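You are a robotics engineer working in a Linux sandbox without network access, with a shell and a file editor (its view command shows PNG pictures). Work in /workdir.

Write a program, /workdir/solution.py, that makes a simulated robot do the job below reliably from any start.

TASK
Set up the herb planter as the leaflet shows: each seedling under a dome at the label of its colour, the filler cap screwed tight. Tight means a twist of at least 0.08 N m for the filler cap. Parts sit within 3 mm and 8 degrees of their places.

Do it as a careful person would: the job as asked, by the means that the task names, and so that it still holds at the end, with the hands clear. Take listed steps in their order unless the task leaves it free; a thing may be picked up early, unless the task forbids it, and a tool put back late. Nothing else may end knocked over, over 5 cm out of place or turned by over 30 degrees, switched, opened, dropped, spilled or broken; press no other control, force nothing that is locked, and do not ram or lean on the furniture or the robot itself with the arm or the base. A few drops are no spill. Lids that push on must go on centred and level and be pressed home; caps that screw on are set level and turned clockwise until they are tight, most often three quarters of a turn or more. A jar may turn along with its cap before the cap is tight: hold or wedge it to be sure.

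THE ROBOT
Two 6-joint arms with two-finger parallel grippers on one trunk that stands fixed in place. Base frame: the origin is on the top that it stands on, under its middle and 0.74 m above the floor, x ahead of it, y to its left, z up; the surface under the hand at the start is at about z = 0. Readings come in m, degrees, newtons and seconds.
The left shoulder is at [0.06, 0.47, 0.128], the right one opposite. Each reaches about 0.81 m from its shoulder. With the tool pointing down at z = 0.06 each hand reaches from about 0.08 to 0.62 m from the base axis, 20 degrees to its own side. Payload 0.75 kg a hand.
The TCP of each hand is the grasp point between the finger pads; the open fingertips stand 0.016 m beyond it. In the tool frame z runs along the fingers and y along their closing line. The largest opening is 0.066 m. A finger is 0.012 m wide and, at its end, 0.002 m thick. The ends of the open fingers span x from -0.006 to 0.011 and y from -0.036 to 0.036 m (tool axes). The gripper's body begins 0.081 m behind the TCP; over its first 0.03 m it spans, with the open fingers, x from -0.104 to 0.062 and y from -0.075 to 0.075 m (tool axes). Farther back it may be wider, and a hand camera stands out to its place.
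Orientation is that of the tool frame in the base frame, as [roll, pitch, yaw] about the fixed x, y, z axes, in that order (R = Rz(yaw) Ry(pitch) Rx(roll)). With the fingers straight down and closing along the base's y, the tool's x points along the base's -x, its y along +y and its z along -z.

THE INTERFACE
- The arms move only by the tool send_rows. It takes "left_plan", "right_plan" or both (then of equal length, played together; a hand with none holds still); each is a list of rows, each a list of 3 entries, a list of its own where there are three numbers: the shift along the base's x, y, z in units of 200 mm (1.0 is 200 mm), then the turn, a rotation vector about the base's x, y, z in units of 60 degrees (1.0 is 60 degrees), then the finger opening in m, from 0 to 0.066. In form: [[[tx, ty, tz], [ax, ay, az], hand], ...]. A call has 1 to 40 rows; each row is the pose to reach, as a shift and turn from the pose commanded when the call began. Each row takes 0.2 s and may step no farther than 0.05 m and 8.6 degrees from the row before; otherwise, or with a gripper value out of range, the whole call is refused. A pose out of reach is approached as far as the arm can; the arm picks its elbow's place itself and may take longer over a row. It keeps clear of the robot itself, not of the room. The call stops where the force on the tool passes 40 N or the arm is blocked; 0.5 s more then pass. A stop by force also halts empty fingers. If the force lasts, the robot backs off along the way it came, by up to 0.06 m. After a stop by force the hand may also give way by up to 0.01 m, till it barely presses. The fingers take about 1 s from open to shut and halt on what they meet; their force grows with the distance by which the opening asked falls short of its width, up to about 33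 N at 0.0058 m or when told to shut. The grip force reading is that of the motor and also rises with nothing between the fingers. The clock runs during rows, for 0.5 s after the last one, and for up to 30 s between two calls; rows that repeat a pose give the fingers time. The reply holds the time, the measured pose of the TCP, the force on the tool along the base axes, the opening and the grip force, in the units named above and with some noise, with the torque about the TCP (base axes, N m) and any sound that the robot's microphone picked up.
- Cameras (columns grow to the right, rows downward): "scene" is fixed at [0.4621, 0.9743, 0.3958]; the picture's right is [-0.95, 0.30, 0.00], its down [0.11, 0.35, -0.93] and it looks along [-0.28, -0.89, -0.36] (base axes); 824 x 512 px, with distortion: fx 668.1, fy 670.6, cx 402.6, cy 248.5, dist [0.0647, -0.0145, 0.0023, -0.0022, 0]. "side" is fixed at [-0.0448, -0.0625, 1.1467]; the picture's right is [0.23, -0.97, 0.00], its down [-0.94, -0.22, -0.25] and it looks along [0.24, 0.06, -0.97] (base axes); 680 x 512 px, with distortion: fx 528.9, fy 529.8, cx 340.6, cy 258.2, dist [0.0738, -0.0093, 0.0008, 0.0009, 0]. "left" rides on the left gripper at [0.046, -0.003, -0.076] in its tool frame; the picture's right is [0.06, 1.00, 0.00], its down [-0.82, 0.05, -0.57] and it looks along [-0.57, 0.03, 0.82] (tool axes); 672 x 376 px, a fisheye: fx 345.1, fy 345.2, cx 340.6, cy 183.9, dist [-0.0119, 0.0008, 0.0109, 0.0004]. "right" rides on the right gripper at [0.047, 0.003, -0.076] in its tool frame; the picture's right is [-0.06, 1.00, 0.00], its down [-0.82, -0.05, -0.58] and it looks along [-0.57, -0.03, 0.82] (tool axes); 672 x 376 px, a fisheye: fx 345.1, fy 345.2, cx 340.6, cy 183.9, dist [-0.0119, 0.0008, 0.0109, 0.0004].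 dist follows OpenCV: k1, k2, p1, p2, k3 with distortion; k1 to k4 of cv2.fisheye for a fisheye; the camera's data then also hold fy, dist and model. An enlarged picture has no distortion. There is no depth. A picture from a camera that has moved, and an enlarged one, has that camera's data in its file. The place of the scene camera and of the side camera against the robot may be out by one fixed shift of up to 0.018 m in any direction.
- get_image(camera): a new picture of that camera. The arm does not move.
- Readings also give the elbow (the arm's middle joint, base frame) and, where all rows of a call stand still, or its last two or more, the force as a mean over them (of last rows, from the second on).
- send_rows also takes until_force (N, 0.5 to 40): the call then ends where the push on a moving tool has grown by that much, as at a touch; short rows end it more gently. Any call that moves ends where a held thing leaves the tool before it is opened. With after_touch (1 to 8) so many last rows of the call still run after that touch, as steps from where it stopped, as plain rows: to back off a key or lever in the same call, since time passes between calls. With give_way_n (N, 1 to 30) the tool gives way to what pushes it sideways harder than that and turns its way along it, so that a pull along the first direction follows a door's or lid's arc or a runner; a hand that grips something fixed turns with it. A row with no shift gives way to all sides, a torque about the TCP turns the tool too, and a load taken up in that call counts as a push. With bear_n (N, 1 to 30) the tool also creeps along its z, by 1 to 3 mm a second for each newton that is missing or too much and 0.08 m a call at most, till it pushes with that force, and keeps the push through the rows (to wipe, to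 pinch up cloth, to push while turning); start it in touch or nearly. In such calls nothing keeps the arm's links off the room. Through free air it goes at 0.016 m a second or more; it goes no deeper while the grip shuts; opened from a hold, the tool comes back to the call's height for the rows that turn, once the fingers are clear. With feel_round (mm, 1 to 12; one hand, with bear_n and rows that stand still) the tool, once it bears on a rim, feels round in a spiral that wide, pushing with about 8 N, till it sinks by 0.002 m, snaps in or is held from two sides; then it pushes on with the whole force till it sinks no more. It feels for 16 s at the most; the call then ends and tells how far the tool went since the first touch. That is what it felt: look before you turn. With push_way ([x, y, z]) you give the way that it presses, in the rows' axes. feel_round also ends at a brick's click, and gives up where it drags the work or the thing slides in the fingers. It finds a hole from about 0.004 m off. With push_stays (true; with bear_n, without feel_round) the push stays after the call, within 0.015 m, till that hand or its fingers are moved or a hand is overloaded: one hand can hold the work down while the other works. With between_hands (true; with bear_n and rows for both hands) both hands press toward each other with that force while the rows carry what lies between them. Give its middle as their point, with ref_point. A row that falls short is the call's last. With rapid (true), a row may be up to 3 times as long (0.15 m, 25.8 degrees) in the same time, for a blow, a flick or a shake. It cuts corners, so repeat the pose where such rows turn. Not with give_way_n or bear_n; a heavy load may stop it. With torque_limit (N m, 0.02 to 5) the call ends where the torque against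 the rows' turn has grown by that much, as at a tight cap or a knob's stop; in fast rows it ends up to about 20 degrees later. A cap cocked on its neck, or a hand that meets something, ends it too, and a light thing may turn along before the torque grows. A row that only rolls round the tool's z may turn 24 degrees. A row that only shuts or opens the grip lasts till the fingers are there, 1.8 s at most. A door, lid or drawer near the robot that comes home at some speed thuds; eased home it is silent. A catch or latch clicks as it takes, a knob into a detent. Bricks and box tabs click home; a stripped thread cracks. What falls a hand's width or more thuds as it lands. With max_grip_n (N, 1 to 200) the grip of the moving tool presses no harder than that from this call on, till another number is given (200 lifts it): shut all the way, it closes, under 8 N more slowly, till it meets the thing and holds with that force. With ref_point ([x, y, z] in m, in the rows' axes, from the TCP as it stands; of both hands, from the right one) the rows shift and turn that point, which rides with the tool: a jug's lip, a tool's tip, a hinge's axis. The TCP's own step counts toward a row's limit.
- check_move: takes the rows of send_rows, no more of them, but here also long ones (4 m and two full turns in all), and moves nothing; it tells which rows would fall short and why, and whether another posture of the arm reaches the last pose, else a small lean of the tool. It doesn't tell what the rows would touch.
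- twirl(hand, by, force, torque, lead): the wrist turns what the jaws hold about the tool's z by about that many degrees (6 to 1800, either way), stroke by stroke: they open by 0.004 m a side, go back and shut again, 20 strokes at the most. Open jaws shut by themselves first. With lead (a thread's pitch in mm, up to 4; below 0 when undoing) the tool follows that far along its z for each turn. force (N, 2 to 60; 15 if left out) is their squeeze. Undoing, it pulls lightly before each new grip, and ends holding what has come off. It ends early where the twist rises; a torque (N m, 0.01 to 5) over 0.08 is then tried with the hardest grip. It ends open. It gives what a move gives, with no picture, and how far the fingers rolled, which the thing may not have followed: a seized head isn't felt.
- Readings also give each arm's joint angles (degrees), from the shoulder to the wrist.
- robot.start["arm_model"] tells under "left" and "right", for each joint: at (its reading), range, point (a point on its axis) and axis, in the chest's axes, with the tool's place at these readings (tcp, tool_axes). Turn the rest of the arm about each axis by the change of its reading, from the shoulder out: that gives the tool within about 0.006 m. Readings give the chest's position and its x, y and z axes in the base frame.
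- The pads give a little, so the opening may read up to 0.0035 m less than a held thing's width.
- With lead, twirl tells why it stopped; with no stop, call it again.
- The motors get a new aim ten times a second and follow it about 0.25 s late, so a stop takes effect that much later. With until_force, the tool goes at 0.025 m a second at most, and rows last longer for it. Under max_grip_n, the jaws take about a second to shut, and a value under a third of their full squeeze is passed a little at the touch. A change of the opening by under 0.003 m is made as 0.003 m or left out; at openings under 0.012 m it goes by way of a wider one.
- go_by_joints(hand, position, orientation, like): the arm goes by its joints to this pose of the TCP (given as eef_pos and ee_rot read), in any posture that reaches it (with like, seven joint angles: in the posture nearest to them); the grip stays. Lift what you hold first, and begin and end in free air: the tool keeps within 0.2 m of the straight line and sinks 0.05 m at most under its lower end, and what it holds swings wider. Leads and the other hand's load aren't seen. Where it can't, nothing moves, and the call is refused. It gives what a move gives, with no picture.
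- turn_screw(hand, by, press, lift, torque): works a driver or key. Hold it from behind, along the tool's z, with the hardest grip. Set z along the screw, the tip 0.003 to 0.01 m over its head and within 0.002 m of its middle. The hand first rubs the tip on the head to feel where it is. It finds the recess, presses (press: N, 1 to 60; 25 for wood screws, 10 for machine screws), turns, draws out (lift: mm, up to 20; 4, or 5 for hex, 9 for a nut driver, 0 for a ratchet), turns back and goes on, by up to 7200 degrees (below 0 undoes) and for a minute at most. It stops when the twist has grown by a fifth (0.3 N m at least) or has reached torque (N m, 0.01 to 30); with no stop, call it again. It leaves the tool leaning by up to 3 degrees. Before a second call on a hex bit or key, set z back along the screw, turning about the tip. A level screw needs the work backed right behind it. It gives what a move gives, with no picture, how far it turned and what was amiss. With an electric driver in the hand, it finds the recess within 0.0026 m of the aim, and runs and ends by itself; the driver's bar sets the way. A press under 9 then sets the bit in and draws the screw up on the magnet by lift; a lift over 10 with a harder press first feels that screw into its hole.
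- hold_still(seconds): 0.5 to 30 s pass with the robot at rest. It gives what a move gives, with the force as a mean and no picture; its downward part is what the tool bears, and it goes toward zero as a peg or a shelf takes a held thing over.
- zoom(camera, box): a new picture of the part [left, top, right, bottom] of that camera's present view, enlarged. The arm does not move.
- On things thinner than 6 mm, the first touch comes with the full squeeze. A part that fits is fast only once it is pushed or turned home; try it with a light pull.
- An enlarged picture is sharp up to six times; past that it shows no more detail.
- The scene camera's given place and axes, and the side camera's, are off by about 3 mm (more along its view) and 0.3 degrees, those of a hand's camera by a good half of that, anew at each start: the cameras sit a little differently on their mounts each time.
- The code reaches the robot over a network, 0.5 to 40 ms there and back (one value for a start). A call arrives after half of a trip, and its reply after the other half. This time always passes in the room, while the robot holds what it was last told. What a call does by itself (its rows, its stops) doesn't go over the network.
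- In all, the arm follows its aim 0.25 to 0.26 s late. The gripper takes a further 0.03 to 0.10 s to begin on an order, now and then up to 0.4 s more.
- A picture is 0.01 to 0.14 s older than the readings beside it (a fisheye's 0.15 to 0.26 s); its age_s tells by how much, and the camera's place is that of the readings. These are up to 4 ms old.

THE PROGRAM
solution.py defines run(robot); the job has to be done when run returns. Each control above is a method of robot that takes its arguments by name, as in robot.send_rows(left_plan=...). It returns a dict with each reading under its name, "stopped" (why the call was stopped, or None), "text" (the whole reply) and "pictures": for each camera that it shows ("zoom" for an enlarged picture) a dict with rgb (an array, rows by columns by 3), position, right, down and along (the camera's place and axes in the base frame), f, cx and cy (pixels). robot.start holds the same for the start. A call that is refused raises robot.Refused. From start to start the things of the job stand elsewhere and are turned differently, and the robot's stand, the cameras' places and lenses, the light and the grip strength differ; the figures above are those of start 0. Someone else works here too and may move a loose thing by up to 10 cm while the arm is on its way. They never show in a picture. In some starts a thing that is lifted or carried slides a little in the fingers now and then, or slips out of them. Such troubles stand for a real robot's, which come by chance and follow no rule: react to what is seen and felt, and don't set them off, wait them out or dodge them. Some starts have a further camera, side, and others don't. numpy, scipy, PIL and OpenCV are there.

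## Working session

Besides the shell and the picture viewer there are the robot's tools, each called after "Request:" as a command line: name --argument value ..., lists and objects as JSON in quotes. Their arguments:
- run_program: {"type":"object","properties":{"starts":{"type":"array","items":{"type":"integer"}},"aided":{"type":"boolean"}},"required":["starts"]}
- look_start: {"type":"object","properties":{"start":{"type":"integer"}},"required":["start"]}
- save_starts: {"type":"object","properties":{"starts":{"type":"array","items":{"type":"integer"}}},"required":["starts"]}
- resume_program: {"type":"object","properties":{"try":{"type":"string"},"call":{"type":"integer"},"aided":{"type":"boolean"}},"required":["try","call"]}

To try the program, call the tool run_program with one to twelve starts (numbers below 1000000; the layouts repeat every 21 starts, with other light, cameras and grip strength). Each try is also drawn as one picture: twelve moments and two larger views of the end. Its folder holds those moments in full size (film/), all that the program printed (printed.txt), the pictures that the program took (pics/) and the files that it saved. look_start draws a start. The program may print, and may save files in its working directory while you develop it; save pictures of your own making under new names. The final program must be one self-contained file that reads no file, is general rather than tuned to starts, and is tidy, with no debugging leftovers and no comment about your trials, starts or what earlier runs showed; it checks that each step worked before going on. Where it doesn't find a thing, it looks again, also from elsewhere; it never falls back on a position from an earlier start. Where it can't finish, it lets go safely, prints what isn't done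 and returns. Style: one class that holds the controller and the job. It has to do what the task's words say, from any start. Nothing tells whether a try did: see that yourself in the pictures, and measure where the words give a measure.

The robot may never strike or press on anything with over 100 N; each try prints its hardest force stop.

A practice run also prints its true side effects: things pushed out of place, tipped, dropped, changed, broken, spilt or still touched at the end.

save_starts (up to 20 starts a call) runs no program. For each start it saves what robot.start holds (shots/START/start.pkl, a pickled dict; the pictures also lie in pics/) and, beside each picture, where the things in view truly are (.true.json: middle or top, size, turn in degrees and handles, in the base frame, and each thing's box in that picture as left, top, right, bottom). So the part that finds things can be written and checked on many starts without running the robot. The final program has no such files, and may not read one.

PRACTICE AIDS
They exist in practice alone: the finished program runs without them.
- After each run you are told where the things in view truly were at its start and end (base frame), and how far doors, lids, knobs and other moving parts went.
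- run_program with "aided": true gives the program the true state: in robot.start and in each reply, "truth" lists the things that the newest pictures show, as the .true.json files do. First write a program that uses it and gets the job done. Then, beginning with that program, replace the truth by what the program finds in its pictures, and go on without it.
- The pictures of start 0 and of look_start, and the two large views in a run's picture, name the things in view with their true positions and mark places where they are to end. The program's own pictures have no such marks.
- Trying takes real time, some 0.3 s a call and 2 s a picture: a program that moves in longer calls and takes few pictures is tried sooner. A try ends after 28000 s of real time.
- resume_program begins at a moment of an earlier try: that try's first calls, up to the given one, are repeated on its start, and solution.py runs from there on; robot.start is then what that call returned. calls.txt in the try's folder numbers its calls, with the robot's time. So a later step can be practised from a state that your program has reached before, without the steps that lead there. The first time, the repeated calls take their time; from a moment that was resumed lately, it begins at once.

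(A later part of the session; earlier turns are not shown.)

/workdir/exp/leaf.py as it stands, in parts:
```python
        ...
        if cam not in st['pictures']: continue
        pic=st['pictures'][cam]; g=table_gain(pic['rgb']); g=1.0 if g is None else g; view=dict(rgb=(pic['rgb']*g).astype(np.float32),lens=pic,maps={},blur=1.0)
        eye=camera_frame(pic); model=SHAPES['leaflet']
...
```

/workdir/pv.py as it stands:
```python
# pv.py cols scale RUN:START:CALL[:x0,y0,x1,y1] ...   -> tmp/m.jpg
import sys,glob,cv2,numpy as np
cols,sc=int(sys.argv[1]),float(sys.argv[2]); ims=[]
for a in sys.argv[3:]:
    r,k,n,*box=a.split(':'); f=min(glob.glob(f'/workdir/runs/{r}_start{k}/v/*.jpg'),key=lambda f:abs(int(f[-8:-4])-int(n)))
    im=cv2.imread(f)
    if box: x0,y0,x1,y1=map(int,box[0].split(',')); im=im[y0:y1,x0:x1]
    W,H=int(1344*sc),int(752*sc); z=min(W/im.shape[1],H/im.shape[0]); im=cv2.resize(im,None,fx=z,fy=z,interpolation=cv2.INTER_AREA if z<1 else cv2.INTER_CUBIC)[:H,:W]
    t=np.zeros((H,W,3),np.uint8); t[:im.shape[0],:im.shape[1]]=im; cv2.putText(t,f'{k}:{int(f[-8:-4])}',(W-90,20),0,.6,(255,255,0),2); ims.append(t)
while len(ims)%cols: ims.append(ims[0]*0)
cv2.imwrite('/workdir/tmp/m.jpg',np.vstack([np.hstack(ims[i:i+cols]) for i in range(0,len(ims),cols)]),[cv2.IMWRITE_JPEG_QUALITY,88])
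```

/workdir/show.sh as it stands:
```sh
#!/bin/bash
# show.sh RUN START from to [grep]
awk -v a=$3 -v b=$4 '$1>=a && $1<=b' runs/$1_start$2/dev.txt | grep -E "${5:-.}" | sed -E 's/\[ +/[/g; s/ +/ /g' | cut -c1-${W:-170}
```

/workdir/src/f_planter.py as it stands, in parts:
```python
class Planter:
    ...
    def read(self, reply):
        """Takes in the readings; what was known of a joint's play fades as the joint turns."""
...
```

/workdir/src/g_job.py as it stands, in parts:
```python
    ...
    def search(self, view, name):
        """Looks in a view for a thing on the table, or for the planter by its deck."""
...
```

View /workdir/tmp/m.jpg

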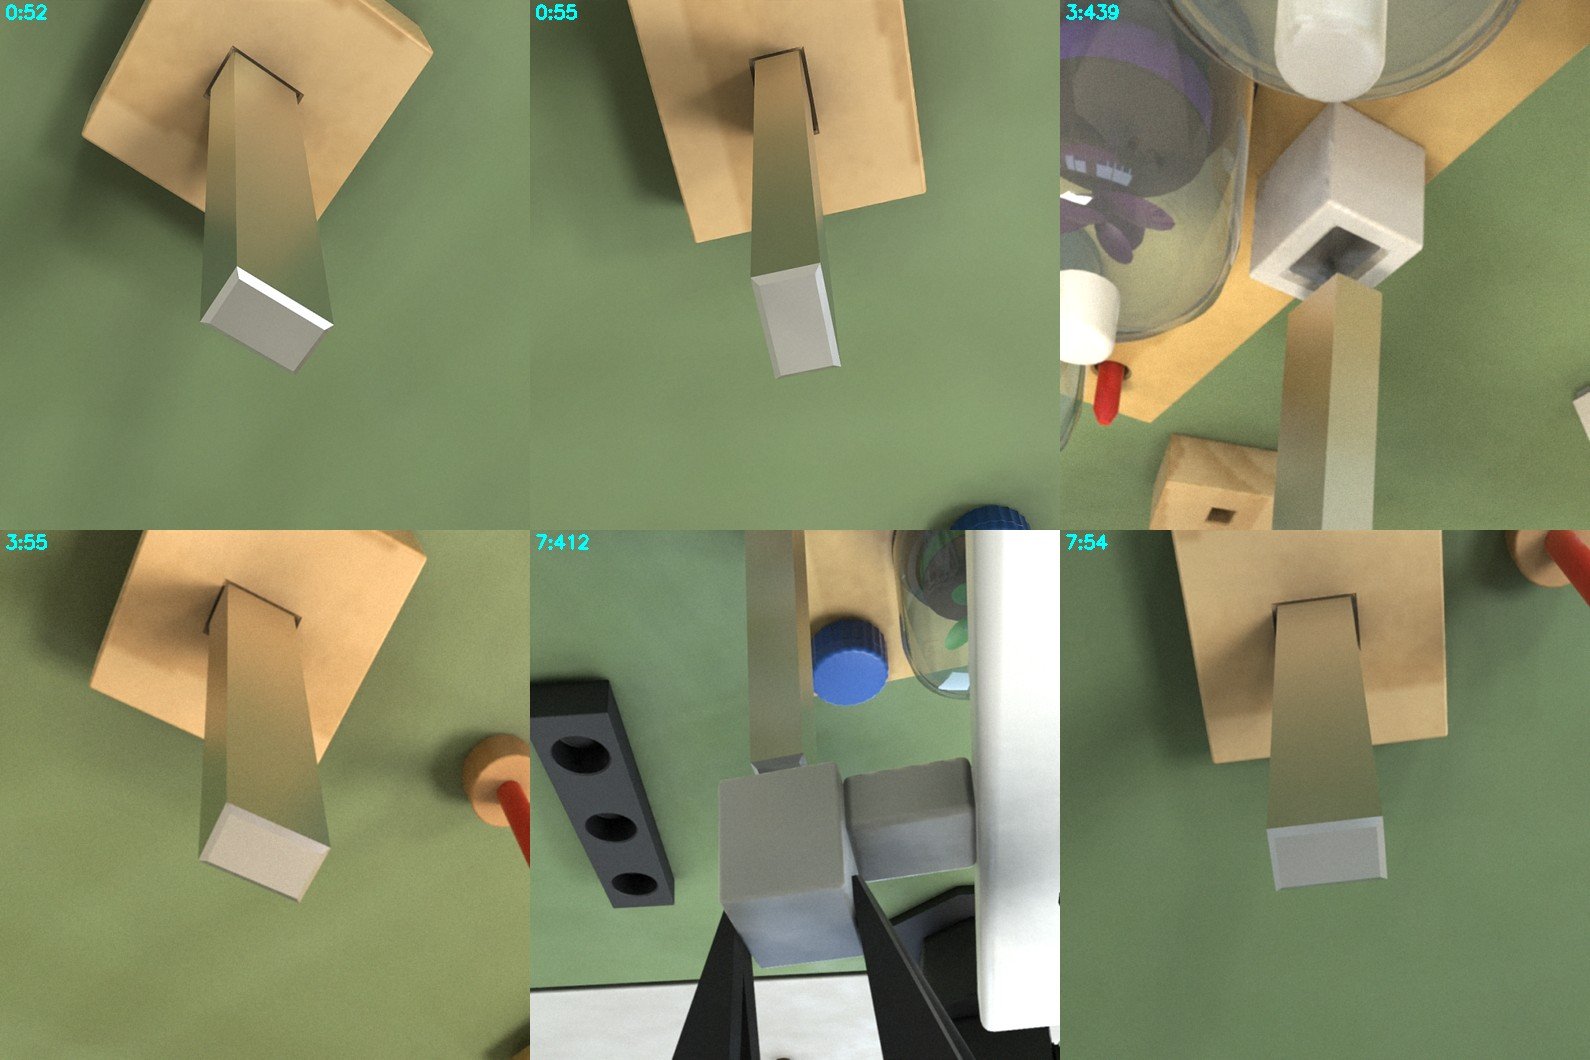

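```bash
cd /workdir && W=140 ./show.sh 011 0 568 700 " (hood)  *(True|False)|lower|TROUBLE|REPLY|DONE|PLAN|grip " | grep -v "STATE" | cut -d' ' -f2,5- | head -64; echo; W=140 ./show.sh 011 3 481 530 " (hood)  *(True|False)|lower|TROUBLE|REPLY|DONE|PLAN|grip |touch" | grep -v "STATE" | cut -d' ' -f2,5- | head -40
```

```text
568 DONE post [-0.21 -0.26 -3.24] [-0.25 0.47 -0.37] {'name': 'lamp post', 'centre': [0.261, 0.07, 0.159], 'size': [0.02, 0.012, 
568 PLAN hood left lean 0 cost 0.1 None
572 hood True sh 0.99 len 119 shown 0.34 chi 1.8 d [-0.17 0.52 0.48] [0.08 -0.12 -0.12] err [0.91 8.48 0.14] tilt 0.1/0 yaw 0.6
574 hood True sh 1.00 len 145 shown 0.38 chi 3.3 d [-0.03 0.62 -0.22] [0.01 -0.11 0.03] err [0.95 8.49 0.11] tilt 0.1/0 yaw 0.6
576 grip left 0.0000 width 33.1
580 hood True sh 0.94 len 140 shown 0.38 chi 0.8 d [-0.38 -0.47 -0.06] [0.33 -0.13 0.01] err [5.50 5.63 0.34] tilt 0.4/1 yaw 0.8
582 hood True sh 0.92 len 141 shown 0.39 chi 5.3 d [-0.13 0.43 0.43] [0.19 -0.01 0.02] err [5.75 5.47 -0.09] tilt 0.2/0 yaw 1.0
585 hood True sh 0.77 len 75 shown 0.54 chi 0.8 d [-0.13 0.41 -0.30] [-0.25 0.07 0.03] err [6.07 5.97 0.68] tilt 0.3/0 yaw 1.1
586 hood True sh 0.84 len 123 shown 0.33 chi 4.1 d [-0.06 -0.70 0.42] [-0.30 -0.05 -0.06] err [5.93 5.98 0.90] tilt 0.4/0 yaw 1.0
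589 lower hood 0.0210 0.0192
590 lower hood 0.0130 0.0134
591 lower hood 0.0050 0.0055
592 lower hood -0.0030 0.0055
593 TROUBLE RuntimeError: the hood does not go home
594 grip left 0.0000 width 33.1
598 hood True sh 0.91 len 139 shown 0.39 chi 0.3 d [-0.07 0.12 -0.03] [0.32 -0.05 -0.02] err [5.64 5.29 0.30] tilt 0.7/1 yaw 0.7
600 hood True sh 0.91 len 139 shown 0.38 chi 1.4 d [-0.18 0.16 -0.16] [0.10 -0.02 0.00] err [6.07 6.22 0.49] tilt 0.5/0 yaw 1.0
603 hood True sh 0.79 len 78 shown 0.53 chi 0.4 d [-0.01 -0.17 0.30] [0.14 0.10 0.04] err [6.14 6.29 -0.33] tilt 0.2/0 yaw 1.0
604 hood True sh 0.82 len 122 shown 0.33 chi 3.7 d [0.37 -0.39 0.59] [-0.14 -0.13 -0.12] err [6.04 6.24 -0.17] tilt 0.2/0 yaw 1.0
606 lower hood 0.0210 0.0216
607 lower hood 0.0130 0.0117
608 lower hood 0.0050 0.0056
609 lower hood -0.0030 0.0051
610 TROUBLE RuntimeError: the hood does not go home
611 grip left 0.0000 width 33.1
615 hood True sh 0.95 len 136 shown 0.37 chi 0.3 d [-0.10 0.14 0.07] [-0.01 0.02 0.02] err [6.52 5.86 0.28] tilt 0.1/0 yaw 0.8
617 hood True sh 0.92 len 141 shown 0.39 chi 1.7 d [0.21 -0.03 -0.22] [0.05 0.01 0.04] err [6.53 5.84 0.34] tilt 0.5/0 yaw 0.7
620 hood True sh 0.80 len 78 shown 0.54 chi 0.3 d [-0.10 0.22 0.13] [0.10 0.04 0.09] err [6.38 5.81 0.03] tilt 0.3/0 yaw 0.7
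621 hood True sh 0.84 len 124 shown 0.33 chi 2.9 d [-0.09 -0.33 0.48] [0.05 -0.05 -0.01] err [6.32 5.83 0.15] tilt 0.3/0 yaw 0.7
623 lower hood 0.0210 0.0216
624 lower hood 0.0130 0.0108
625 lower hood 0.0050 0.0055
626 lower hood -0.0030 0.0051
627 TROUBLE RuntimeError: the hood does not go home
628 grip left 0.0000 width 33.1
632 hood True sh 1.00 len 139 shown 0.36 chi 3.4 d [0.60 0.02 0.18] [-0.07 0.25 0.03] err [4.01 8.71 0.29] tilt 0.2/1 yaw 0.9
634 hood True sh 0.99 len 164 shown 0.41 chi 0.8 d [-0.18 -0.12 0.06] [-0.24 0.11 0.00] err [4.24 8.24 0.50] tilt 0.1/1 yaw 0.9
636 lower hood -0.0030 0.0005
637 grip left 0.0540 width 54.2
639 grip left 0.0660 width 66.1
640 hood True sh 0.99 len 127 shown 0.36 chi 0.8 d [0.47 0.45 0.46] [-0.07 0.02 -0.03] err [3.32 8.44 0.06] tilt 0.0/0 yaw 0.8
640 PLAN hood left lean 0 cost 0.1 None
642 hood True sh 1.00 len 133 shown 0.37 chi 0.5 d [-0.15 0.09 -0.00] [-0.08 0.05 0.04] err [3.37 8.45 0.07] tilt 0.1/0 yaw 0.9
644 hood True sh 1.00 len 157 shown 0.41 chi 0.5 d [-0.13 -0.06 0.04] [-0.07 0.04 0.04] err [3.38 8.47 0.08] tilt 0.1/0 yaw 0.9
646 grip left 0.0000 width 33.1
647 REPLY stopped in row 6 (left hand): the held thing left the tool; the commanded pose is now the measured one ['stopped in row
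647 TROUBLE RuntimeError: the left arm was stopped: stopped in row 6 (left hand): the held thing left the tool; the commanded pos
648 grip left 0.0000 width 0.0
649 grip left 0.0200 width 20.0
651 hood True sh 0.64 len 58 shown 0.70 chi 7.5 d [0.98 -1.79 -6.01] [-1.85 0.28 -0.16] err [0.89 10.22 42.58] tilt 0.2/0 yaw 0.8
651 hood False sh 0.05 len 6 shown 0.72 chi 1.3 d [0.77 0.04 -0.16] [0.06 -0.10 0.08] err [0.89 10.22 42.58] tilt 0.2/0 yaw 0.8
651 PLAN hood left lean 0 cost 0.1 None
653 hood False sh 0.32 len 37 shown 0.34 chi 38.1 d [0.87 0.23 -2.63] [-1.27 5.57 -0.00] err [1.29 9.93 42.61] tilt 0.2/0 yaw 0.8
653 TROUBLE RuntimeError: the hood is not where it was
655 hood True sh 0.81 len 109 shown 0.76 chi 221.8 d [3.64 -0.09 -12.07] [19.21 -0.91 0.13] err [-4.71 8.58 25.67] tilt 15.6/0 ya
655 hood False sh 0.79 len 107 shown 0.79 chi 38.7 d [-1.98 -0.89 -5.03] [2.90 2.59 -0.42] err [-4.71 8.58 25.67] tilt 15.6/0 yaw
655 PLAN hood left lean 0 cost 0.4 None
657 hood True sh 0.91 len 134 shown 0.48 chi 217.3 d [-7.68 -4.16 -28.96] [-10.39 2.95 -0.30] err [2.38 12.09 5.93] tilt 9.8/0 ya
657 TROUBLE RuntimeError: the hood was moved
657 PLAN hood left lean 0 cost 0.3 None
659 hood True sh 1.00 len 168 shown 0.52 chi 56.8 d [1.37 -1.25 -9.90] [-9.05 0.61 0.35] err [3.85 9.70 1.38] tilt 1.5/0 yaw 1.0
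661 hood True sh 0.98 len 163 shown 0.45 chi 5.3 d [0.45 -1.08 -1.36] [-1.21 0.22 -0.02] err [3.20 9.55 0.97] tilt 0.6/0 yaw 1.0
663 grip left 0.0000 width 25.2
666 hood True sh 0.91 len 107 shown 0.29 chi 2.3 d [-0.39 -0.82 0.01] [-0.28 -0.41 0.09] err [5.09 6.14 -0.13] tilt 0.6/1 yaw 1.0

481 DONE post [0.04 0.07 1.21] [-0.03 -0.11 0.01] {'name': 'lamp post', 'centre': [0.327, -0.068, 0.159], 'size': [0.02, 0.012, 0
481 PLAN hood left lean 0 cost 2.4 [0.08 0.06]
485 hood True sh 1.00 len 179 shown 0.55 chi 1.0 d [0.12 -0.17 0.05] [0.14 -0.12 0.15] err [-1.74 4.64 0.04] tilt 0.0/0 yaw 0.3
488 hood True sh 1.00 len 179 shown 0.49 chi 1.5 d [-0.32 0.16 -0.11] [0.25 -0.07 -0.01] err [-1.82 4.64 0.02] tilt 0.0/0 yaw 0.3
489 steer left touch miss [0.42 -0.49 -0.98] rot [-0.02 0.28 0.22] z 32.5 lag [0.08 -0.98 -0.81 -0.00 0.22 0.07]
490 steer left touch miss [-1.34 0.39 0.37] rot [-0.13 -0.03 -0.15] z 32.5 lag [-0.03 -1.67 -0.04 0.10 -0.12 -0.10]
491 steer left touch miss [-0.84 0.11 1.17] rot [-0.13 0.17 -0.08] z 32.5 lag [-0.17 -1.92 -0.36 0.14 0.17 -0.29]
492 steer left touch miss [-1.17 0.10 -0.56] rot [0.08 0.26 -0.07] z 32.5 lag [-0.10 -1.84 -0.37 -0.10 0.16 -0.12]
493 grip left 0.0000 width 25.4
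497 hood True sh 0.96 len 113 shown 0.29 chi 68.2 d [1.54 -0.02 -6.39] [0.85 -0.34 -0.11] err [-0.97 0.96 0.43] tilt 1.1/1 yaw -0
499 hood True sh 0.90 len 108 shown 0.29 chi 14.3 d [-0.59 0.12 -0.67] [0.17 0.13 -0.06] err [-0.33 1.62 0.73] tilt 0.2/0 yaw -0.
501 steer left touch miss [0.18 1.38 -3.39] rot [0.48 0.00 0.03] z 37.0 lag [0.03 -0.84 -0.08 -0.04 -0.10 -0.11]
501 lower hood -0.0030 0.0004
502 grip left 0.0540 width 54.3
504 grip left 0.0660 width 66.0
505 hood True sh 0.94 len 163 shown 0.55 chi 0.5 d [-0.03 0.12 0.43] [0.11 0.07 -0.00] err [-0.29 0.80 0.04] tilt 0.0/0 yaw 0.0
505 PLAN hood right lean 7 cost 0.4 None
510 hood True sh 0.67 len 116 shown 0.54 chi 0.1 d [-0.11 -0.00 -0.20] [-0.03 0.03 -0.08] err [-0.27 0.80 0.03] tilt 0.0/0 yaw 0.
512 hood True sh 0.70 len 113 shown 0.46 chi 2.1 d [0.03 0.64 0.56] [0.18 0.04 0.08] err [-0.26 0.69 0.07] tilt 0.0/0 yaw 0.0
513 steer right touch miss [-0.30 0.31 -3.49] rot [-0.08 0.36 0.09] z 32.7 lag [0.00 -0.82 -0.79 -0.02 0.05 -0.07]
513 TROUBLE RuntimeError: the fingers met something at the hood
514 steer right touch miss [-0.65 0.53 -0.60] rot [0.02 0.18 -0.04] z 76.2 lag [0.09 -1.53 -1.18 -0.03 0.58 -0.12]
514 PLAN hood right lean 7 cost 0.4 None
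516 hood True sh 0.66 len 112 shown 0.54 chi 3.7 d [-0.03 -0.71 0.87] [-0.21 -0.11 0.16] err [-0.27 0.77 0.10] tilt 0.0/0 yaw 0.1
518 hood True sh 0.73 len 119 shown 0.46 chi 3.9 d [0.21 0.41 -0.65] [0.16 -0.01 0.12] err [-0.29 0.75 0.08] tilt 0.0/0 yaw 0.1
519 steer right touch miss [-0.85 -0.40 0.87] rot [0.02 -0.08 -0.07] z 32.7 lag [0.09 -1.57 0.04 -0.10 -0.22 0.03]
520 grip right 0.0000 width 33.3
521 TROUBLE RuntimeError: no free way for the right arm
522 grip right 0.0000 width 33.3
524 hood True sh 0.94 len 114 shown 0.33 chi 0.5 d [0.09 0.66 0.09] [0.31 0.40 0.24] err [-1.21 1.13 0.14] tilt 0.3/0 yaw 0.3
526 hood True sh 0.91 len 110 shown 0.33 chi 5.6 d [0.09 -0.17 0.76] [0.20 0.15 -0.05] err [-0.91 0.94 0.64] tilt 0.0/0 yaw 0.5
```

```bash
cd /workdir && grep -E "sleeve \[" runs/011_start15/dev.txt | cut -c1-4,17-100 | sed 's/np.float32//g' | tr '\n' ' '; python3 pv.py 2 0.55 011:15:47 011:15:49 011:15:53 011:15:55
```

```text
  49 sleeve [(-0.036227413), (0.03222598)]   55 sleeve [(-0.13217132), (0.078762405)]   61 sleeve [(-0.12079408), (0.060936302)]   67 sleeve [(-0.13099732), (0.039831117)]   73 sleeve [(-0.14706816), (0.036451638)]   79 sleeve [(-0.12121924), (0.05824669)]   85 sleeve [(-0.14365135), (0.06029649)]   91 sleeve [(-0.054508176), (0.044989087)]   97 sleeve [(-0.14257681), (0.044221863)]  103 sleeve [(-0.10999639), (0.058522608)]  109 sleeve [(-0.120070584), (0.0636264)]  115 sleeve [(-0.12744182), (0.0451296)]  121 sleeve [(-0.12829816), (0.05879376)]  127 sleeve [(-0.1064893), (0.06275632)]  133 sleeve [(-0.050366104), (0.025178712)]  139 sleeve [(-0.13705906), (0.05677244)]  145 sleeve [(-0.12402033), (0.04329381)]  151 sleeve [(-0.11769359), (0.063183405)]  157 sleeve [(-0.03800513), (0.013633754)]  163 sleeve [(-0.1346278), (0.0486776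)]  169 sleeve [(-0.11765776), (0.061963424)]  175 sleeve [(-0.13148434), (0.052426994)]  181 sleeve [(-0.11881204), (0.040839523)]  187 sleeve [(-0.11645104), (0.063419886)]  193 sleeve [(-0.11222809), (0.06749979)] 
```

View /workdir/tmp/m.jpg

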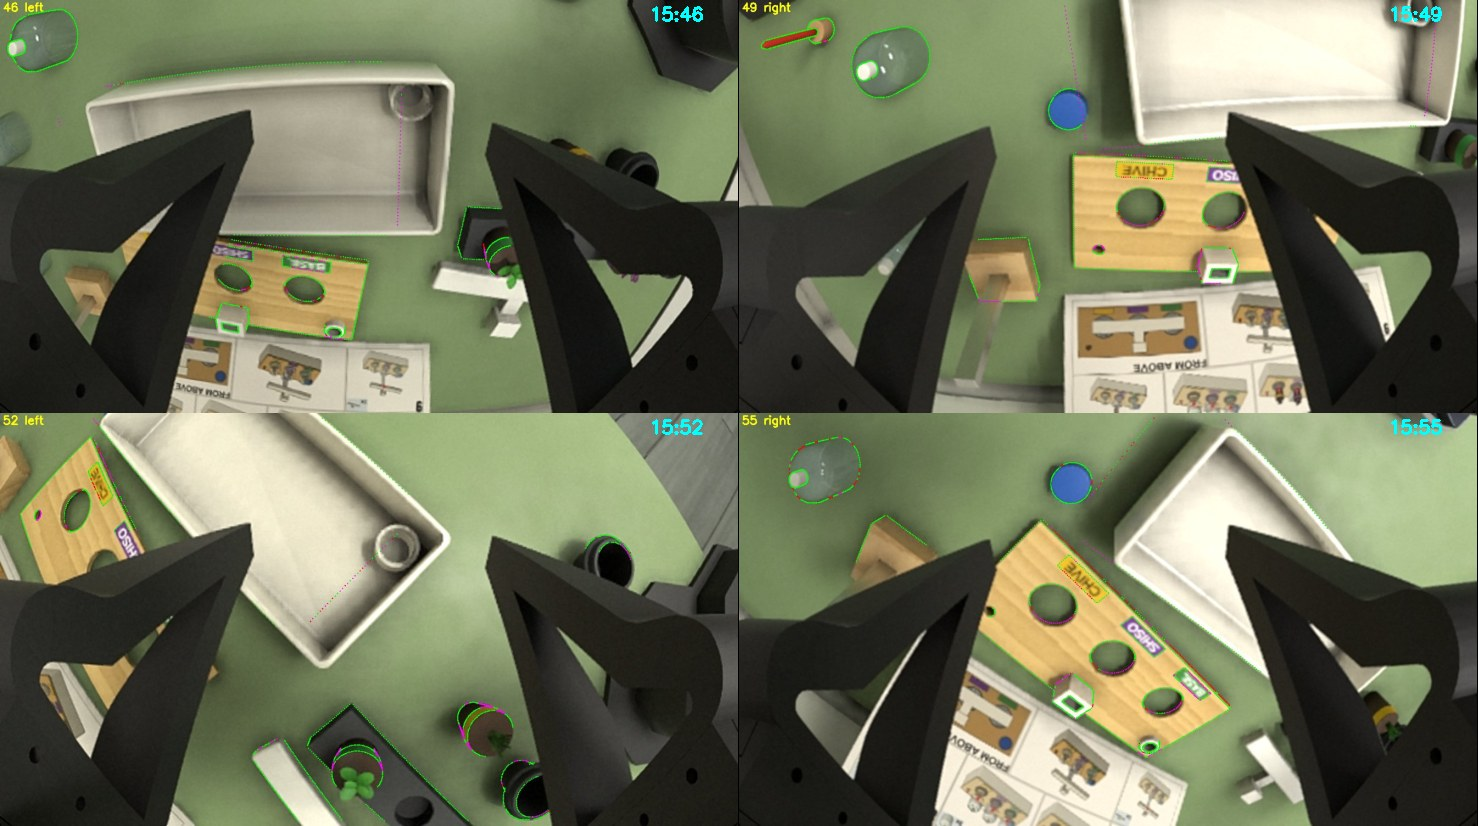

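```bash
cd /workdir && W=150 ./show.sh 011 15 0 56 " tank " | cut -d' ' -f2,5- | head -24; for k in 0 3 4 7 9 12 13; do W=150 ./show.sh 011 $k 0 45 " tank " | cut -d' ' -f2,5- | awk '/FOUND/{printf "FOUND@%s ",$1} /True|False/{printf "%s%s/%s ",substr($3,1,1),$5,$9}'; echo; done
```

```text
5 tank True sh 0.90 len 131 shown 0.69 chi 0.5 d [0.38 1.35 0.43] [0.12 0.36 -0.00] err [3.06 -34.58 0.01] tilt 0.0/0 yaw 1.4
5 FOUND tank [268.07 9.41 0.01] err [3.06 -34.58 0.01] tilt 0.0/0 yaw 1.4
7 tank True sh 0.70 len 85 shown 0.65 chi 2.0 d [2.37 -1.64 -0.78] [-0.25 0.03 -0.11] err [3.01 -36.94 0.00] tilt 0.0/0 yaw 0.7
9 tank True sh 0.71 len 63 shown 0.56 chi 0.9 d [-0.13 0.13 1.00] [0.13 -0.10 -0.04] err [3.83 -41.10 -0.01] tilt 0.1/0 yaw -0.1
11 tank True sh 0.89 len 98 shown 0.52 chi 1.3 d [0.01 -0.31 -0.17] [0.10 -0.10 -0.11] err [2.96 -40.95 0.00] tilt 0.0/0 yaw -0.0
13 tank True sh 0.95 len 24 shown 0.20 chi 4.9 d [-2.30 -3.86 4.25] [-0.35 0.24 0.01] err [5.33 -39.04 0.00] tilt 0.0/0 yaw -0.2
15 tank True sh 0.90 len 52 shown 0.45 chi 4.0 d [2.28 -0.84 -2.54] [0.03 -0.23 -0.10] err [4.40 -39.23 -0.02] tilt 0.1/0 yaw -0.4
26 tank True sh 0.93 len 122 shown 0.64 chi 0.8 d [0.32 0.21 -0.43] [-0.18 0.28 -0.01] err [4.19 -38.79 -0.02] tilt 0.1/0 yaw -0.4
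28 tank False sh 0.58 len 70 shown 0.65 chi 8.6 d [-4.45 1.54 -1.41] [0.09 0.33 -0.26] err [4.20 -38.78 -0.02] tilt 0.1/0 yaw -0.4
30 tank True sh 0.77 len 62 shown 0.58 chi 0.9 d [-0.09 0.42 0.20] [0.04 -0.10 0.11] err [1.60 -39.06 -0.03] tilt 0.1/0 yaw -0.6
32 tank True sh 0.87 len 97 shown 0.53 chi 0.5 d [-0.03 0.07 -0.33] [-0.03 -0.03 0.12] err [1.35 -38.86 -0.04] tilt 0.1/0 yaw -0.6
34 tank True sh 0.69 len 16 shown 0.18 chi 3.2 d [2.19 -0.74 4.10] [-0.27 -0.13 -0.06] err [1.65 -38.88 -0.04] tilt 0.1/0 yaw -0.6
36 tank True sh 0.75 len 41 shown 0.43 chi 0.6 d [0.46 -0.29 0.93] [-0.06 -0.01 0.15] err [2.06 -38.76 -0.03] tilt 0.1/0 yaw -0.6
44 = tank table [267.16 5.27 -0.04] yaw 93.4 err [2.15 -38.67 -0.04] tilt 0.1/0 yaw -0.6
46 tank True sh 0.72 len 95 shown 0.68 chi 0.4 d [-0.12 -0.26 -0.35] [-0.05 -0.06 0.07] err [2.51 -38.60 -0.04] tilt 0.1/0 yaw -0.5
49 tank False sh 0.22 len 18 shown 0.38 chi 0.2 d [-0.28 0.05 -0.15] [-0.05 0.04 0.03] err [2.66 -38.81 -0.00] tilt 0.1/0 yaw -0.6
52 tank True sh 0.79 len 75 shown 0.49 chi 1.6 d [0.81 -0.25 0.08] [0.06 -0.06 -0.09] err [2.36 -38.53 0.00] tilt 0.1/0 yaw -0.6
55 tank True sh 0.78 len 85 shown 0.53 chi 5.9 d [1.74 0.08 -0.39] [-0.08 -0.10 0.14] err [2.33 -38.17 -0.01] tilt 0.1/0 yaw -0.6
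T1.00/0.62 FOUND@5 T1.00/0.78 T1.00/0.38 T1.00/0.36 T1.00/0.39 T0.99/0.54 T1.00/0.71 T1.00/0.81 T1.00/0.69 T1.00/0.36 
T1.00/0.61 FOUND@5 T1.00/0.42 T0.93/0.87 T0.99/0.61 T1.00/0.69 T1.00/0.44 T1.00/0.54 T1.00/0.52 T1.00/0.29 T0.97/0.57 T0.95/0.36 
T1.00/0.79 FOUND@7 T0.99/0.54 T0.86/0.31 T1.00/0.37 T1.00/0.44 T0.74/0.44 T1.00/0.79 T1.00/0.31 T1.00/0.37 T1.00/0.33 T0.86/0.56 
T1.00/0.82 FOUND@7 T1.00/0.58 T1.00/0.26 T0.99/0.34 T1.00/0.70 T1.00/0.26 T1.00/0.24 T0.98/0.35 T0.86/0.63 
T1.00/0.64 FOUND@6 T0.93/0.77 T0.94/0.57 T0.99/0.69 T1.00/0.69 T0.94/0.70 T1.00/0.44 T0.94/0.57 T0.99/0.34 T0.99/0.36 
T1.00/0.84 FOUND@7 F0.97/0.70 T1.00/0.38 T1.00/0.65 T1.00/0.74 T1.00/0.39 T1.00/0.37 T1.00/0.23 T0.97/0.41 T0.86/0.34 
T1.00/0.61 FOUND@6 T0.99/0.63 T0.92/0.66 T1.00/0.56 T1.00/0.71 T1.00/0.61 T0.98/0.41 T1.00/0.48 T1.00/0.31 T0.99/0.63 T1.00/0.41 
```

```bash
cd /workdir && python3 - <<'E'
import re,glob
for k,name in ((0,'cap'),(3,'dome 2'),(3,'dome 1'),(4,'float'),(12,'float'),(12,'dome 1'),(13,'cup 2')):
    L=open(f'runs/011_start{k}/dev.txt').read().split('\n')
    i=[j for j,l in enumerate(L) if 'TROUBLE' in l and 'the '+name in l][0]; n=int(L[i][:4]); print('---',k,name,n)
    for l in L:
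        if l[:4].strip().isdigit() and n-6<=int(l[:4])<=n+14 and (re.search(name+r' +(True|False|None)',l) or re.search('FOUND|lower|TROUBLE|DONE|PLAN',l)): print(re.sub(r' +',' ',l[:4]+l[16:]).replace('[ ','[')[:150])
E
```

```text
--- 0 cap 107
 103 cap True sh 1.00 len 23 shown 1.00 chi 0.7 d [0.34 0.07 -0.20] [0.15 0.06 0.02] err [8.28 2.90 0.01] tilt 0.0/0
 103 DONE deck [-0.04 -0.31 0.23] [-0.08 -0.02 0.02] {'name': 'planter deck', 'centre': [0.218, 0.074, 0.085], 'size': [0.3, 0.13, 0.042], 'yaw': -94.
 103 PLAN cap right lean 0 cost 2.4 [0.08 -0.09]
 107 cap False sh 0.00 len 0 shown 1.00 chi 0.0 d [0.00 0.00 0.00] [0.00 -0.00 -0.00] err [-75.67 -28.05 -0.00] tilt 0.0/0
 107 TROUBLE RuntimeError: the cap is not where it was
 109 cap False sh 0.00 len 0 shown 1.00 chi 0.0 d [-0.00 0.00 0.00] [0.00 -0.00 0.00] err [-75.67 -28.05 -0.00] tilt 0.0/0
 109 cap True sh 0.96 len 22 shown 1.00 chi 0.8 d [-2.19 -0.31 -0.32] [-0.04 0.05 -0.00] err [8.12 3.24 -0.02] tilt 0.0/0
 109 FOUND cap [459.12 -162.76 -0.02] err [8.12 3.24 -0.02] tilt 0.0/0
 109 PLAN cap right lean 0 cost 2.4 [0.08 -0.09]
 111 cap True sh 0.94 len 65 shown 1.00 chi 0.2 d [0.02 -0.25 -0.14] [0.08 -0.02 -0.00] err [8.15 3.09 -0.02] tilt 0.0/0
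 113 cap True sh 0.94 len 75 shown 1.00 chi 1.0 d [0.34 0.39 -0.31] [0.04 -0.06 0.00] err [8.35 3.22 -0.05] tilt 0.0/0
 119 cap True sh 0.89 len 81 shown 0.98 chi 3.0 d [-0.21 -0.64 0.62] [3.01 0.31 -0.00] err [7.34 0.55 -0.55] tilt 1.4/0
 121 cap True sh 0.90 len 78 shown 0.95 chi 2.0 d [-0.32 0.20 0.02] [1.36 0.06 -0.00] err [7.27 0.01 0.04] tilt 0.3/2
--- 3 dome 2 378
 374 DONE dome 1 [0.82 0.73 -0.16] [0.12 0.17 -0.03] {'name': 'seedling dome', 'centre': [0.275, 0.018, 0.116], 'size': [0.058, 0.058, 0.069], 'yaw': 
 374 PLAN dome 2 right lean 0 cost 0.0 None
 378 dome 2 False sh 0.14 len 16 shown 1.00 chi 0.5 d [0.30 -0.42 -0.18] [0.02 -0.12 0.00] err [-12.52 79.12 -0.50] tilt 0.0/0
 378 TROUBLE RuntimeError: the dome 2 is not where it was
 380 dome 2 False sh 0.26 len 13 shown 1.00 chi 0.5 d [0.01 -0.77 -0.01] [-0.02 0.03 -0.03] err [-12.52 79.12 -0.50] tilt 0.0/0
 380 dome 2 True sh 0.93 len 44 shown 1.00 chi 0.2 d [-1.13 0.34 -0.20] [-0.08 -0.12 -0.00] err [3.92 1.16 -0.51] tilt 0.0/0
 380 FOUND dome 2 [239.93 -538.84 -0.01] err [3.92 1.16 -0.51] tilt 0.0/0
 380 PLAN dome 2 right lean 0 cost 0.0 None
 382 dome 2 True sh 0.94 len 110 shown 1.00 chi 0.2 d [-0.01 -0.12 -0.11] [-0.05 0.14 0.00] err [4.00 1.10 -0.52] tilt 0.0/0
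 384 dome 2 True sh 0.96 len 114 shown 0.91 chi 9.5 d [1.59 -0.21 0.08] [-0.16 -0.14 -0.01] err [4.59 1.11 -0.54] tilt 0.0/0
 390 dome 2 True sh 0.74 len 75 shown 0.71 chi 3.3 d [0.67 -0.84 0.83] [0.05 -0.58 0.00] err [1.30 2.03 0.17] tilt 0.4/0
 392 dome 2 True sh 0.82 len 79 shown 0.68 chi 3.1 d [0.08 0.41 -0.06] [0.10 0.24 -0.00] err [0.81 2.62 -0.13] tilt 0.1/0
--- 3 dome 1 355
 349 dome 1 True sh 0.81 len 58 shown 0.58 chi 2.9 d [-0.24 0.18 0.32] [0.60 0.50 -0.00] err [0.08 2.50 1.40] tilt 0.3/1
 354 lower dome 1 0.0045 0.0099
 355 TROUBLE RuntimeError: the dome 1 does not go home
 359 dome 1 True sh 0.84 len 57 shown 0.57 chi 0.4 d [0.26 -0.14 0.17] [-0.27 -0.33 0.00] err [0.54 2.73 0.12] tilt 0.2/0
 361 dome 1 True sh 0.83 len 60 shown 0.58 chi 1.6 d [-0.35 0.30 0.22] [0.30 0.51 -0.00] err [0.72 2.96 -0.51] tilt 0.2/1
 363 dome 1 True sh 0.92 len 73 shown 0.95 chi 3.7 d [-0.51 0.58 -0.23] [0.78 -0.33 -0.01] err [0.56 2.92 0.14] tilt 0.4/1
 364 dome 1 True sh 0.95 len 123 shown 0.60 chi 5.7 d [-0.44 0.62 0.47] [0.16 0.30 -0.00] err [0.50 3.02 0.25] tilt 0.5/1
 369 lower dome 1 0.0045 0.0042
--- 4 float 77
 71 lower float 0.0130 0.0150
 72 lower float 0.0050 0.0092
 73 lower float -0.0030 0.0003
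 77 float None
 77 TROUBLE RuntimeError: the float is not where it was
 82 float True sh 0.74 len 14 shown 0.54 chi 0.2 d [0.54 0.13 0.26] [-0.17 -0.07 -0.00] err [-1.27 0.54 0.06] tilt 0.2/0
 82 float True sh 0.74 len 14 shown 0.54 chi 0.1 d [0.10 0.02 0.13] [-0.02 -0.08 -0.00] err [-1.48 0.56 0.11] tilt 0.2/0
 82 DONE float [0.98 -0.13 0.38] [-0.14 -0.11 0.00] {'name': 'level float', 'centre': [0.103, 0.087, 0.053], 'size': [0.024, 0.024, 0.089], 'yaw': -16
 82 PLAN deck right lean 0 cost 0.3 None
--- 12 float 79
 73 lower float 0.0130 0.0124
 74 lower float 0.0050 0.0050
 75 lower float -0.0030 0.0003
 79 float None
 79 TROUBLE RuntimeError: the float is not where it was
 83 float True sh 0.85 len 16 shown 0.54 chi 1.2 d [1.19 0.37 0.54] [-0.43 -0.13 -0.01] err [-1.66 -0.69 -0.44] tilt 0.4/0
 83 float True sh 0.86 len 16 shown 0.54 chi 0.4 d [0.48 0.04 0.27] [-0.14 -0.33 -0.00] err [-1.81 -0.46 -0.33] tilt 0.5/0
 83 DONE float [0.91 -0.08 -0.08] [-0.42 0.24 0.06] {'name': 'level float', 'centre': [0.187, 0.056, 0.053], 'size': [0.024, 0.024, 0.089], 'yaw': -17
 83 PLAN deck right lean 0 cost 0.1 None
--- 12 dome 1 296
 293 dome 1 True sh 0.96 len 27 shown 0.62 chi 0.2 d [0.27 0.07 0.03] [-0.03 -0.05 0.01] err [-0.82 -0.81 -0.51] tilt 0.1/0
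 293 DONE yellow [0.30 -0.00 0.44] [0.01 -0.02 -0.11] {'name': 'chive seedling', 'centre': [0.24, 0.019, 0.086], 'size': [0.038, 0.038, 0.08], 'yaw': 
 293 PLAN dome 1 right lean 0 cost 0.0 None
 296 dome 1 False sh 0.00 len 0 shown 0.91 chi 1.4 d [-0.87 -0.21 -0.35] [-0.01 0.01 -0.00] err [55.18 15.19 -0.51] tilt 0.1/0
 296 TROUBLE RuntimeError: the dome 1 is not where it was
 298 dome 1 False sh 0.07 len 3 shown 1.00 chi 1.3 d [-1.22 -0.73 -0.61] [-0.05 0.11 -0.01] err [55.18 15.19 -0.51] tilt 0.1/0
 298 dome 1 True sh 0.88 len 41 shown 0.97 chi 1.2 d [-0.81 0.34 -0.31] [-0.01 -0.47 -0.00] err [-1.26 -0.97 -0.52] tilt 0.0/0
 298 FOUND dome 1 [259.76 -347.97 -0.02] err [-1.26 -0.97 -0.52] tilt 0.0/0
 298 PLAN dome 1 right lean 0 cost 0.0 None
 300 dome 1 True sh 0.92 len 103 shown 0.97 chi 18.3 d [1.32 0.89 -1.81] [0.28 -1.03 -0.00] err [-1.46 -0.73 -0.68] tilt 0.2/0
 302 dome 1 True sh 0.93 len 110 shown 0.87 chi 29.8 d [1.61 0.78 -1.80] [0.36 -0.82 0.01] err [-0.43 -0.15 -2.51] tilt 1.1/0
 308 dome 1 True sh 0.78 len 65 shown 0.59 chi 10.2 d [-1.21 1.22 1.91] [0.73 0.93 -0.01] err [-0.72 -0.70 -0.37] tilt 1.2/1
 310 dome 1 True sh 0.76 len 67 shown 0.61 chi 2.3 d [-0.04 0.17 0.55] [-0.19 0.03 -0.00] err [-1.33 -0.78 0.33] tilt 0.1/0
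--- 13 cup 2 208
 202 lower cup 1 -0.0030 -0.0001
 206 DONE cup 1 [0.93 0.35 0.11] [-0.01 0.08 0.07] {'name': 'planting cup', 'centre': [0.271, -0.006, 0.066], 'size': [0.058, 0.058, 0.048], 'yaw': 45
 206 PLAN cup 2 left lean 15 cost 0.7 None
 208 cup 2 False sh 0.00 len 0 shown 1.00 chi 0.0 d [0.00 0.00 0.00] [-0.00 0.00 0.00] err [5.65 64.83 -0.08] tilt 0.1/0
 208 TROUBLE RuntimeError: the cup 2 is not where it was
 210 cup 2 False sh 0.00 len 0 shown 0.93 chi 0.0 d [-0.00 0.00 -0.00] [0.00 0.00 0.00] err [5.65 64.83 -0.08] tilt 0.1/0
 210 cup 2 True sh 0.90 len 71 shown 0.91 chi 0.4 d [-0.56 0.28 -0.43] [-0.08 -0.02 0.00] err [1.43 -3.39 -0.01] tilt 0.0/0
 210 FOUND cup 2 [260.43 114.61 -0.01] err [1.43 -3.39 -0.01] tilt 0.0/0
 210 PLAN cup 2 left lean 15 cost 0.7 None
 212 cup 2 True sh 1.00 len 191 shown 1.00 chi 0.7 d [0.17 0.51 0.12] [0.08 0.05 0.00] err [1.53 -3.19 0.00] tilt 0.0/0
 214 cup 2 True sh 1.00 len 199 shown 1.00 chi 0.2 d [0.03 -0.17 0.02] [-0.03 0.02 -0.00] err [1.45 -3.23 0.01] tilt 0.0/0
 220 cup 2 True sh 0.88 len 155 shown 0.86 chi 1.7 d [-1.34 -0.47 0.26] [0.25 -0.25 -0.00] err [-0.21 -3.49 -0.26] tilt 0.8/1
 222 cup 2 True sh 0.85 len 150 shown 0.86 chi 0.4 d [-0.23 0.07 -0.02] [-0.04 0.26 -0.00] err [-1.11 -3.23 -0.33] tilt 0.3/1
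```

```bash
cd /workdir && cat > exp/slides.py <<'E'
import re,glob,sys
for f in sorted(glob.glob(f'/workdir/runs/{sys.argv[1]}_start*/dev.txt')):
    held=None; name=None; out=[]; picks=0
    for l in open(f):
        m=re.search(r'PLAN (\w+(?: \d)?) ',l)
        if m: name=m[1]
        if re.search(r'grip \w+ 0.0000',l) and name and not held: held=name; picks+=1
        elif re.search(r'grip \w+ 0.0[1-9]',l): held=None
        if 'DONE cap' in l or 'screw' in l: name=None
        if 'left the tool' in l and 'REPLY' in l: out.append(f'{l[:4]} OUT {held} '+re.search(r'row \d+',l)[0])
        m=held and re.search(held+r' +(True|False) sh (\S+).*chi +(\S+) d \[(.*?)\] \[(.*?)\]',l)
        if m:
            d=[float(x) for x in m[4].split()]; r=[float(x) for x in m[5].split()]
            if held!='post' and (max(map(abs,d))>2.6 or max(map(abs,r))>3.2 or m[1]=='False'): out.append(f'{l[:4]} {held} {m[1][0]}{m[2]} d{[round(x) for x in d]} r{[round(x) for x in r]}')
    print(f.split('/')[-2],picks,'|'.join(out))
E
python3 exp/slides.py 011 | cut -c1-900; W=150 ./show.sh 011 9 570 590 "travel|TROUBLE|REPLY|FOUND|steer" | cut -d' ' -f2,5- | tail -8;  W=150 ./show.sh 011 3 519 560 "travel|TROUBLE|REPLY|FOUND|lower|PLAN" | cut -d' ' -f2,5- | head -20
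```

```text
011_start0 22  647 OUT hood row 6| 721 hood T0.89 d[0, -1, -4] r[0, -1, 0]| 746 hood F0.53 d[-1, 0, 0] r[0, 0, 0]
011_start12 18  240 green F0.49 d[0, 1, 0] r[-1, 0, 0]
011_start13 26  287 purple F0.43 d[-1, 0, 0] r[0, -1, 0]| 312 purple T0.76 d[0, 0, -3] r[0, 0, 0]| 336 yellow F0.49 d[0, 0, 1] r[0, 0, 0]| 338 yellow F0.45 d[0, 0, 0] r[0, 0, 0]| 493 hood F0.59 d[0, 1, 1] r[0, 0, 0]| 494 hood F0.50 d[0, 1, 0] r[0, 0, 0]| 531 hood F0.60 d[0, 0, 0] r[0, 0, 0]| 532 hood F0.53 d[1, 1, 0] r[0, 0, 0]| 549 hood F0.59 d[0, 0, 0] r[0, 0, 0]| 550 hood F0.52 d[0, 1, 0] r[0, -1, 0]| 573 hood F0.54 d[0, 0, 0] r[0, 0, 0]| 574 hood F0.55 d[0, 1, 0] r[0, 0, 0]| 603 hood F0.58 d[1, 1, 1] r[0, 0, 0]| 604 hood F0.52 d[0, 1, 0] r[0, 0, 0]
011_start15 0 
011_start3 24  305 yellow F0.44 d[0, 0, 0] r[0, 0, 0]| 497 hood T0.96 d[2, 0, -6] r[1, 0, 0]| 626 hood F0.60 d[0, 0, 0] r[0, 0, 0]| 627 hood F0.53 d[0, 0, 0] r[0, 0, 0]| 655 hood F0.62 d[0, -1, 0] r[0, 0, 0]| 656 hood F0.57 d[0, 0, 0] r[0, 0, 0]| 681 hood F0.61 d[0, 0, 0] r[0, 0, 0]| 682 hood F0.59 d[0, 0, 0] r[0, 0, 0]
011_start4 18  234 green F0.44 d[0, 0, 0] r[0, 1, 0]| 343 dome 3 T0.71 d[1, 0, -3] r[0, 0, 0]
011_start7 27  279 yellow F0.45 d[0, 0, 0] r[0, 1, 0]| 306 dome 1 F0.52 d[0, -1, 0] r[0, -1, 0]| 331 dome 2 F0.63 d[0, 0, -1] r[0, 1, 0]| 333 dome 2 F0.62 d[0, 0, -1] r[0, 1, 0]| 537 hood F0.59 d[-1, 1, 1] r[0, 0, 0]| 563 hood F0.56 d[-1, 1, 1] r[1, 1, 0]
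011_start9 18 
571 travel right miss [-0.07 -0.30 0.57 -0.09 -0.43 -0.00] q [60.21 22.64 50.13 -0.84 108.64 -18.95]
573 steer right free miss [-0.27 -0.96 0.56] rot [0.11 0.08 -0.08] z 264.0 lag [-0.11 -1.74 0.01 -0.07 -0.11 -0.08]
575 travel left miss [0.10 0.15 -0.20 -0.15 0.33 0.37] q [-75.21 -5.47 113.55 23.49 29.16 -31.16]
577 TROUBLE RuntimeError: the tank is not where it was
579 travel left miss [0.17 -0.19 -0.03 -0.16 -0.01 0.12] q [-9.47 -25.15 100.97 2.91 104.34 -10.96]
580 travel right miss [0.05 3.85 1.40 -0.24 -0.36 0.30] q [59.66 13.44 72.08 -0.64 90.67 -0.84]
582 steer right free miss [0.25 -2.01 -32.19] rot [0.12 4.06 0.13] z 158.6 lag [-0.14 2.02 1.40 -0.23 -0.69 0.18]
583 REPLY stopped in row 8 (right hand): the force on the tool passed its limit at 40 N (the readings are from after the stop); the command
521 TROUBLE RuntimeError: no free way for the right arm
523 travel right miss [0.06 -0.08 -0.22 -0.13 0.31 0.09] q [88.11 47.55 45.63 -1.05 94.47 -4.14]
531 lower hood -0.0030 0.0006
535 PLAN hood right lean 7 cost 0.4 None
536 travel right miss [0.07 -0.12 -0.18 -0.08 0.41 0.10] q [87.95 47.87 46.01 -0.69 93.69 -4.46]
544 TROUBLE RuntimeError: no free way for the right arm
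545 TROUBLE RuntimeError: no free way for the right arm
547 travel right miss [0.12 -0.04 -0.24 0.02 0.37 -0.12] q [87.89 46.86 46.95 -0.74 93.76 -4.12]
555 lower hood -0.0030 0.0002
559 PLAN hood right lean 7 cost 0.4 None
560 travel right miss [0.02 0.13 0.29 0.01 -0.18 -0.27] q [88.02 47.06 46.62 -0.73 93.79 -4.09]
```

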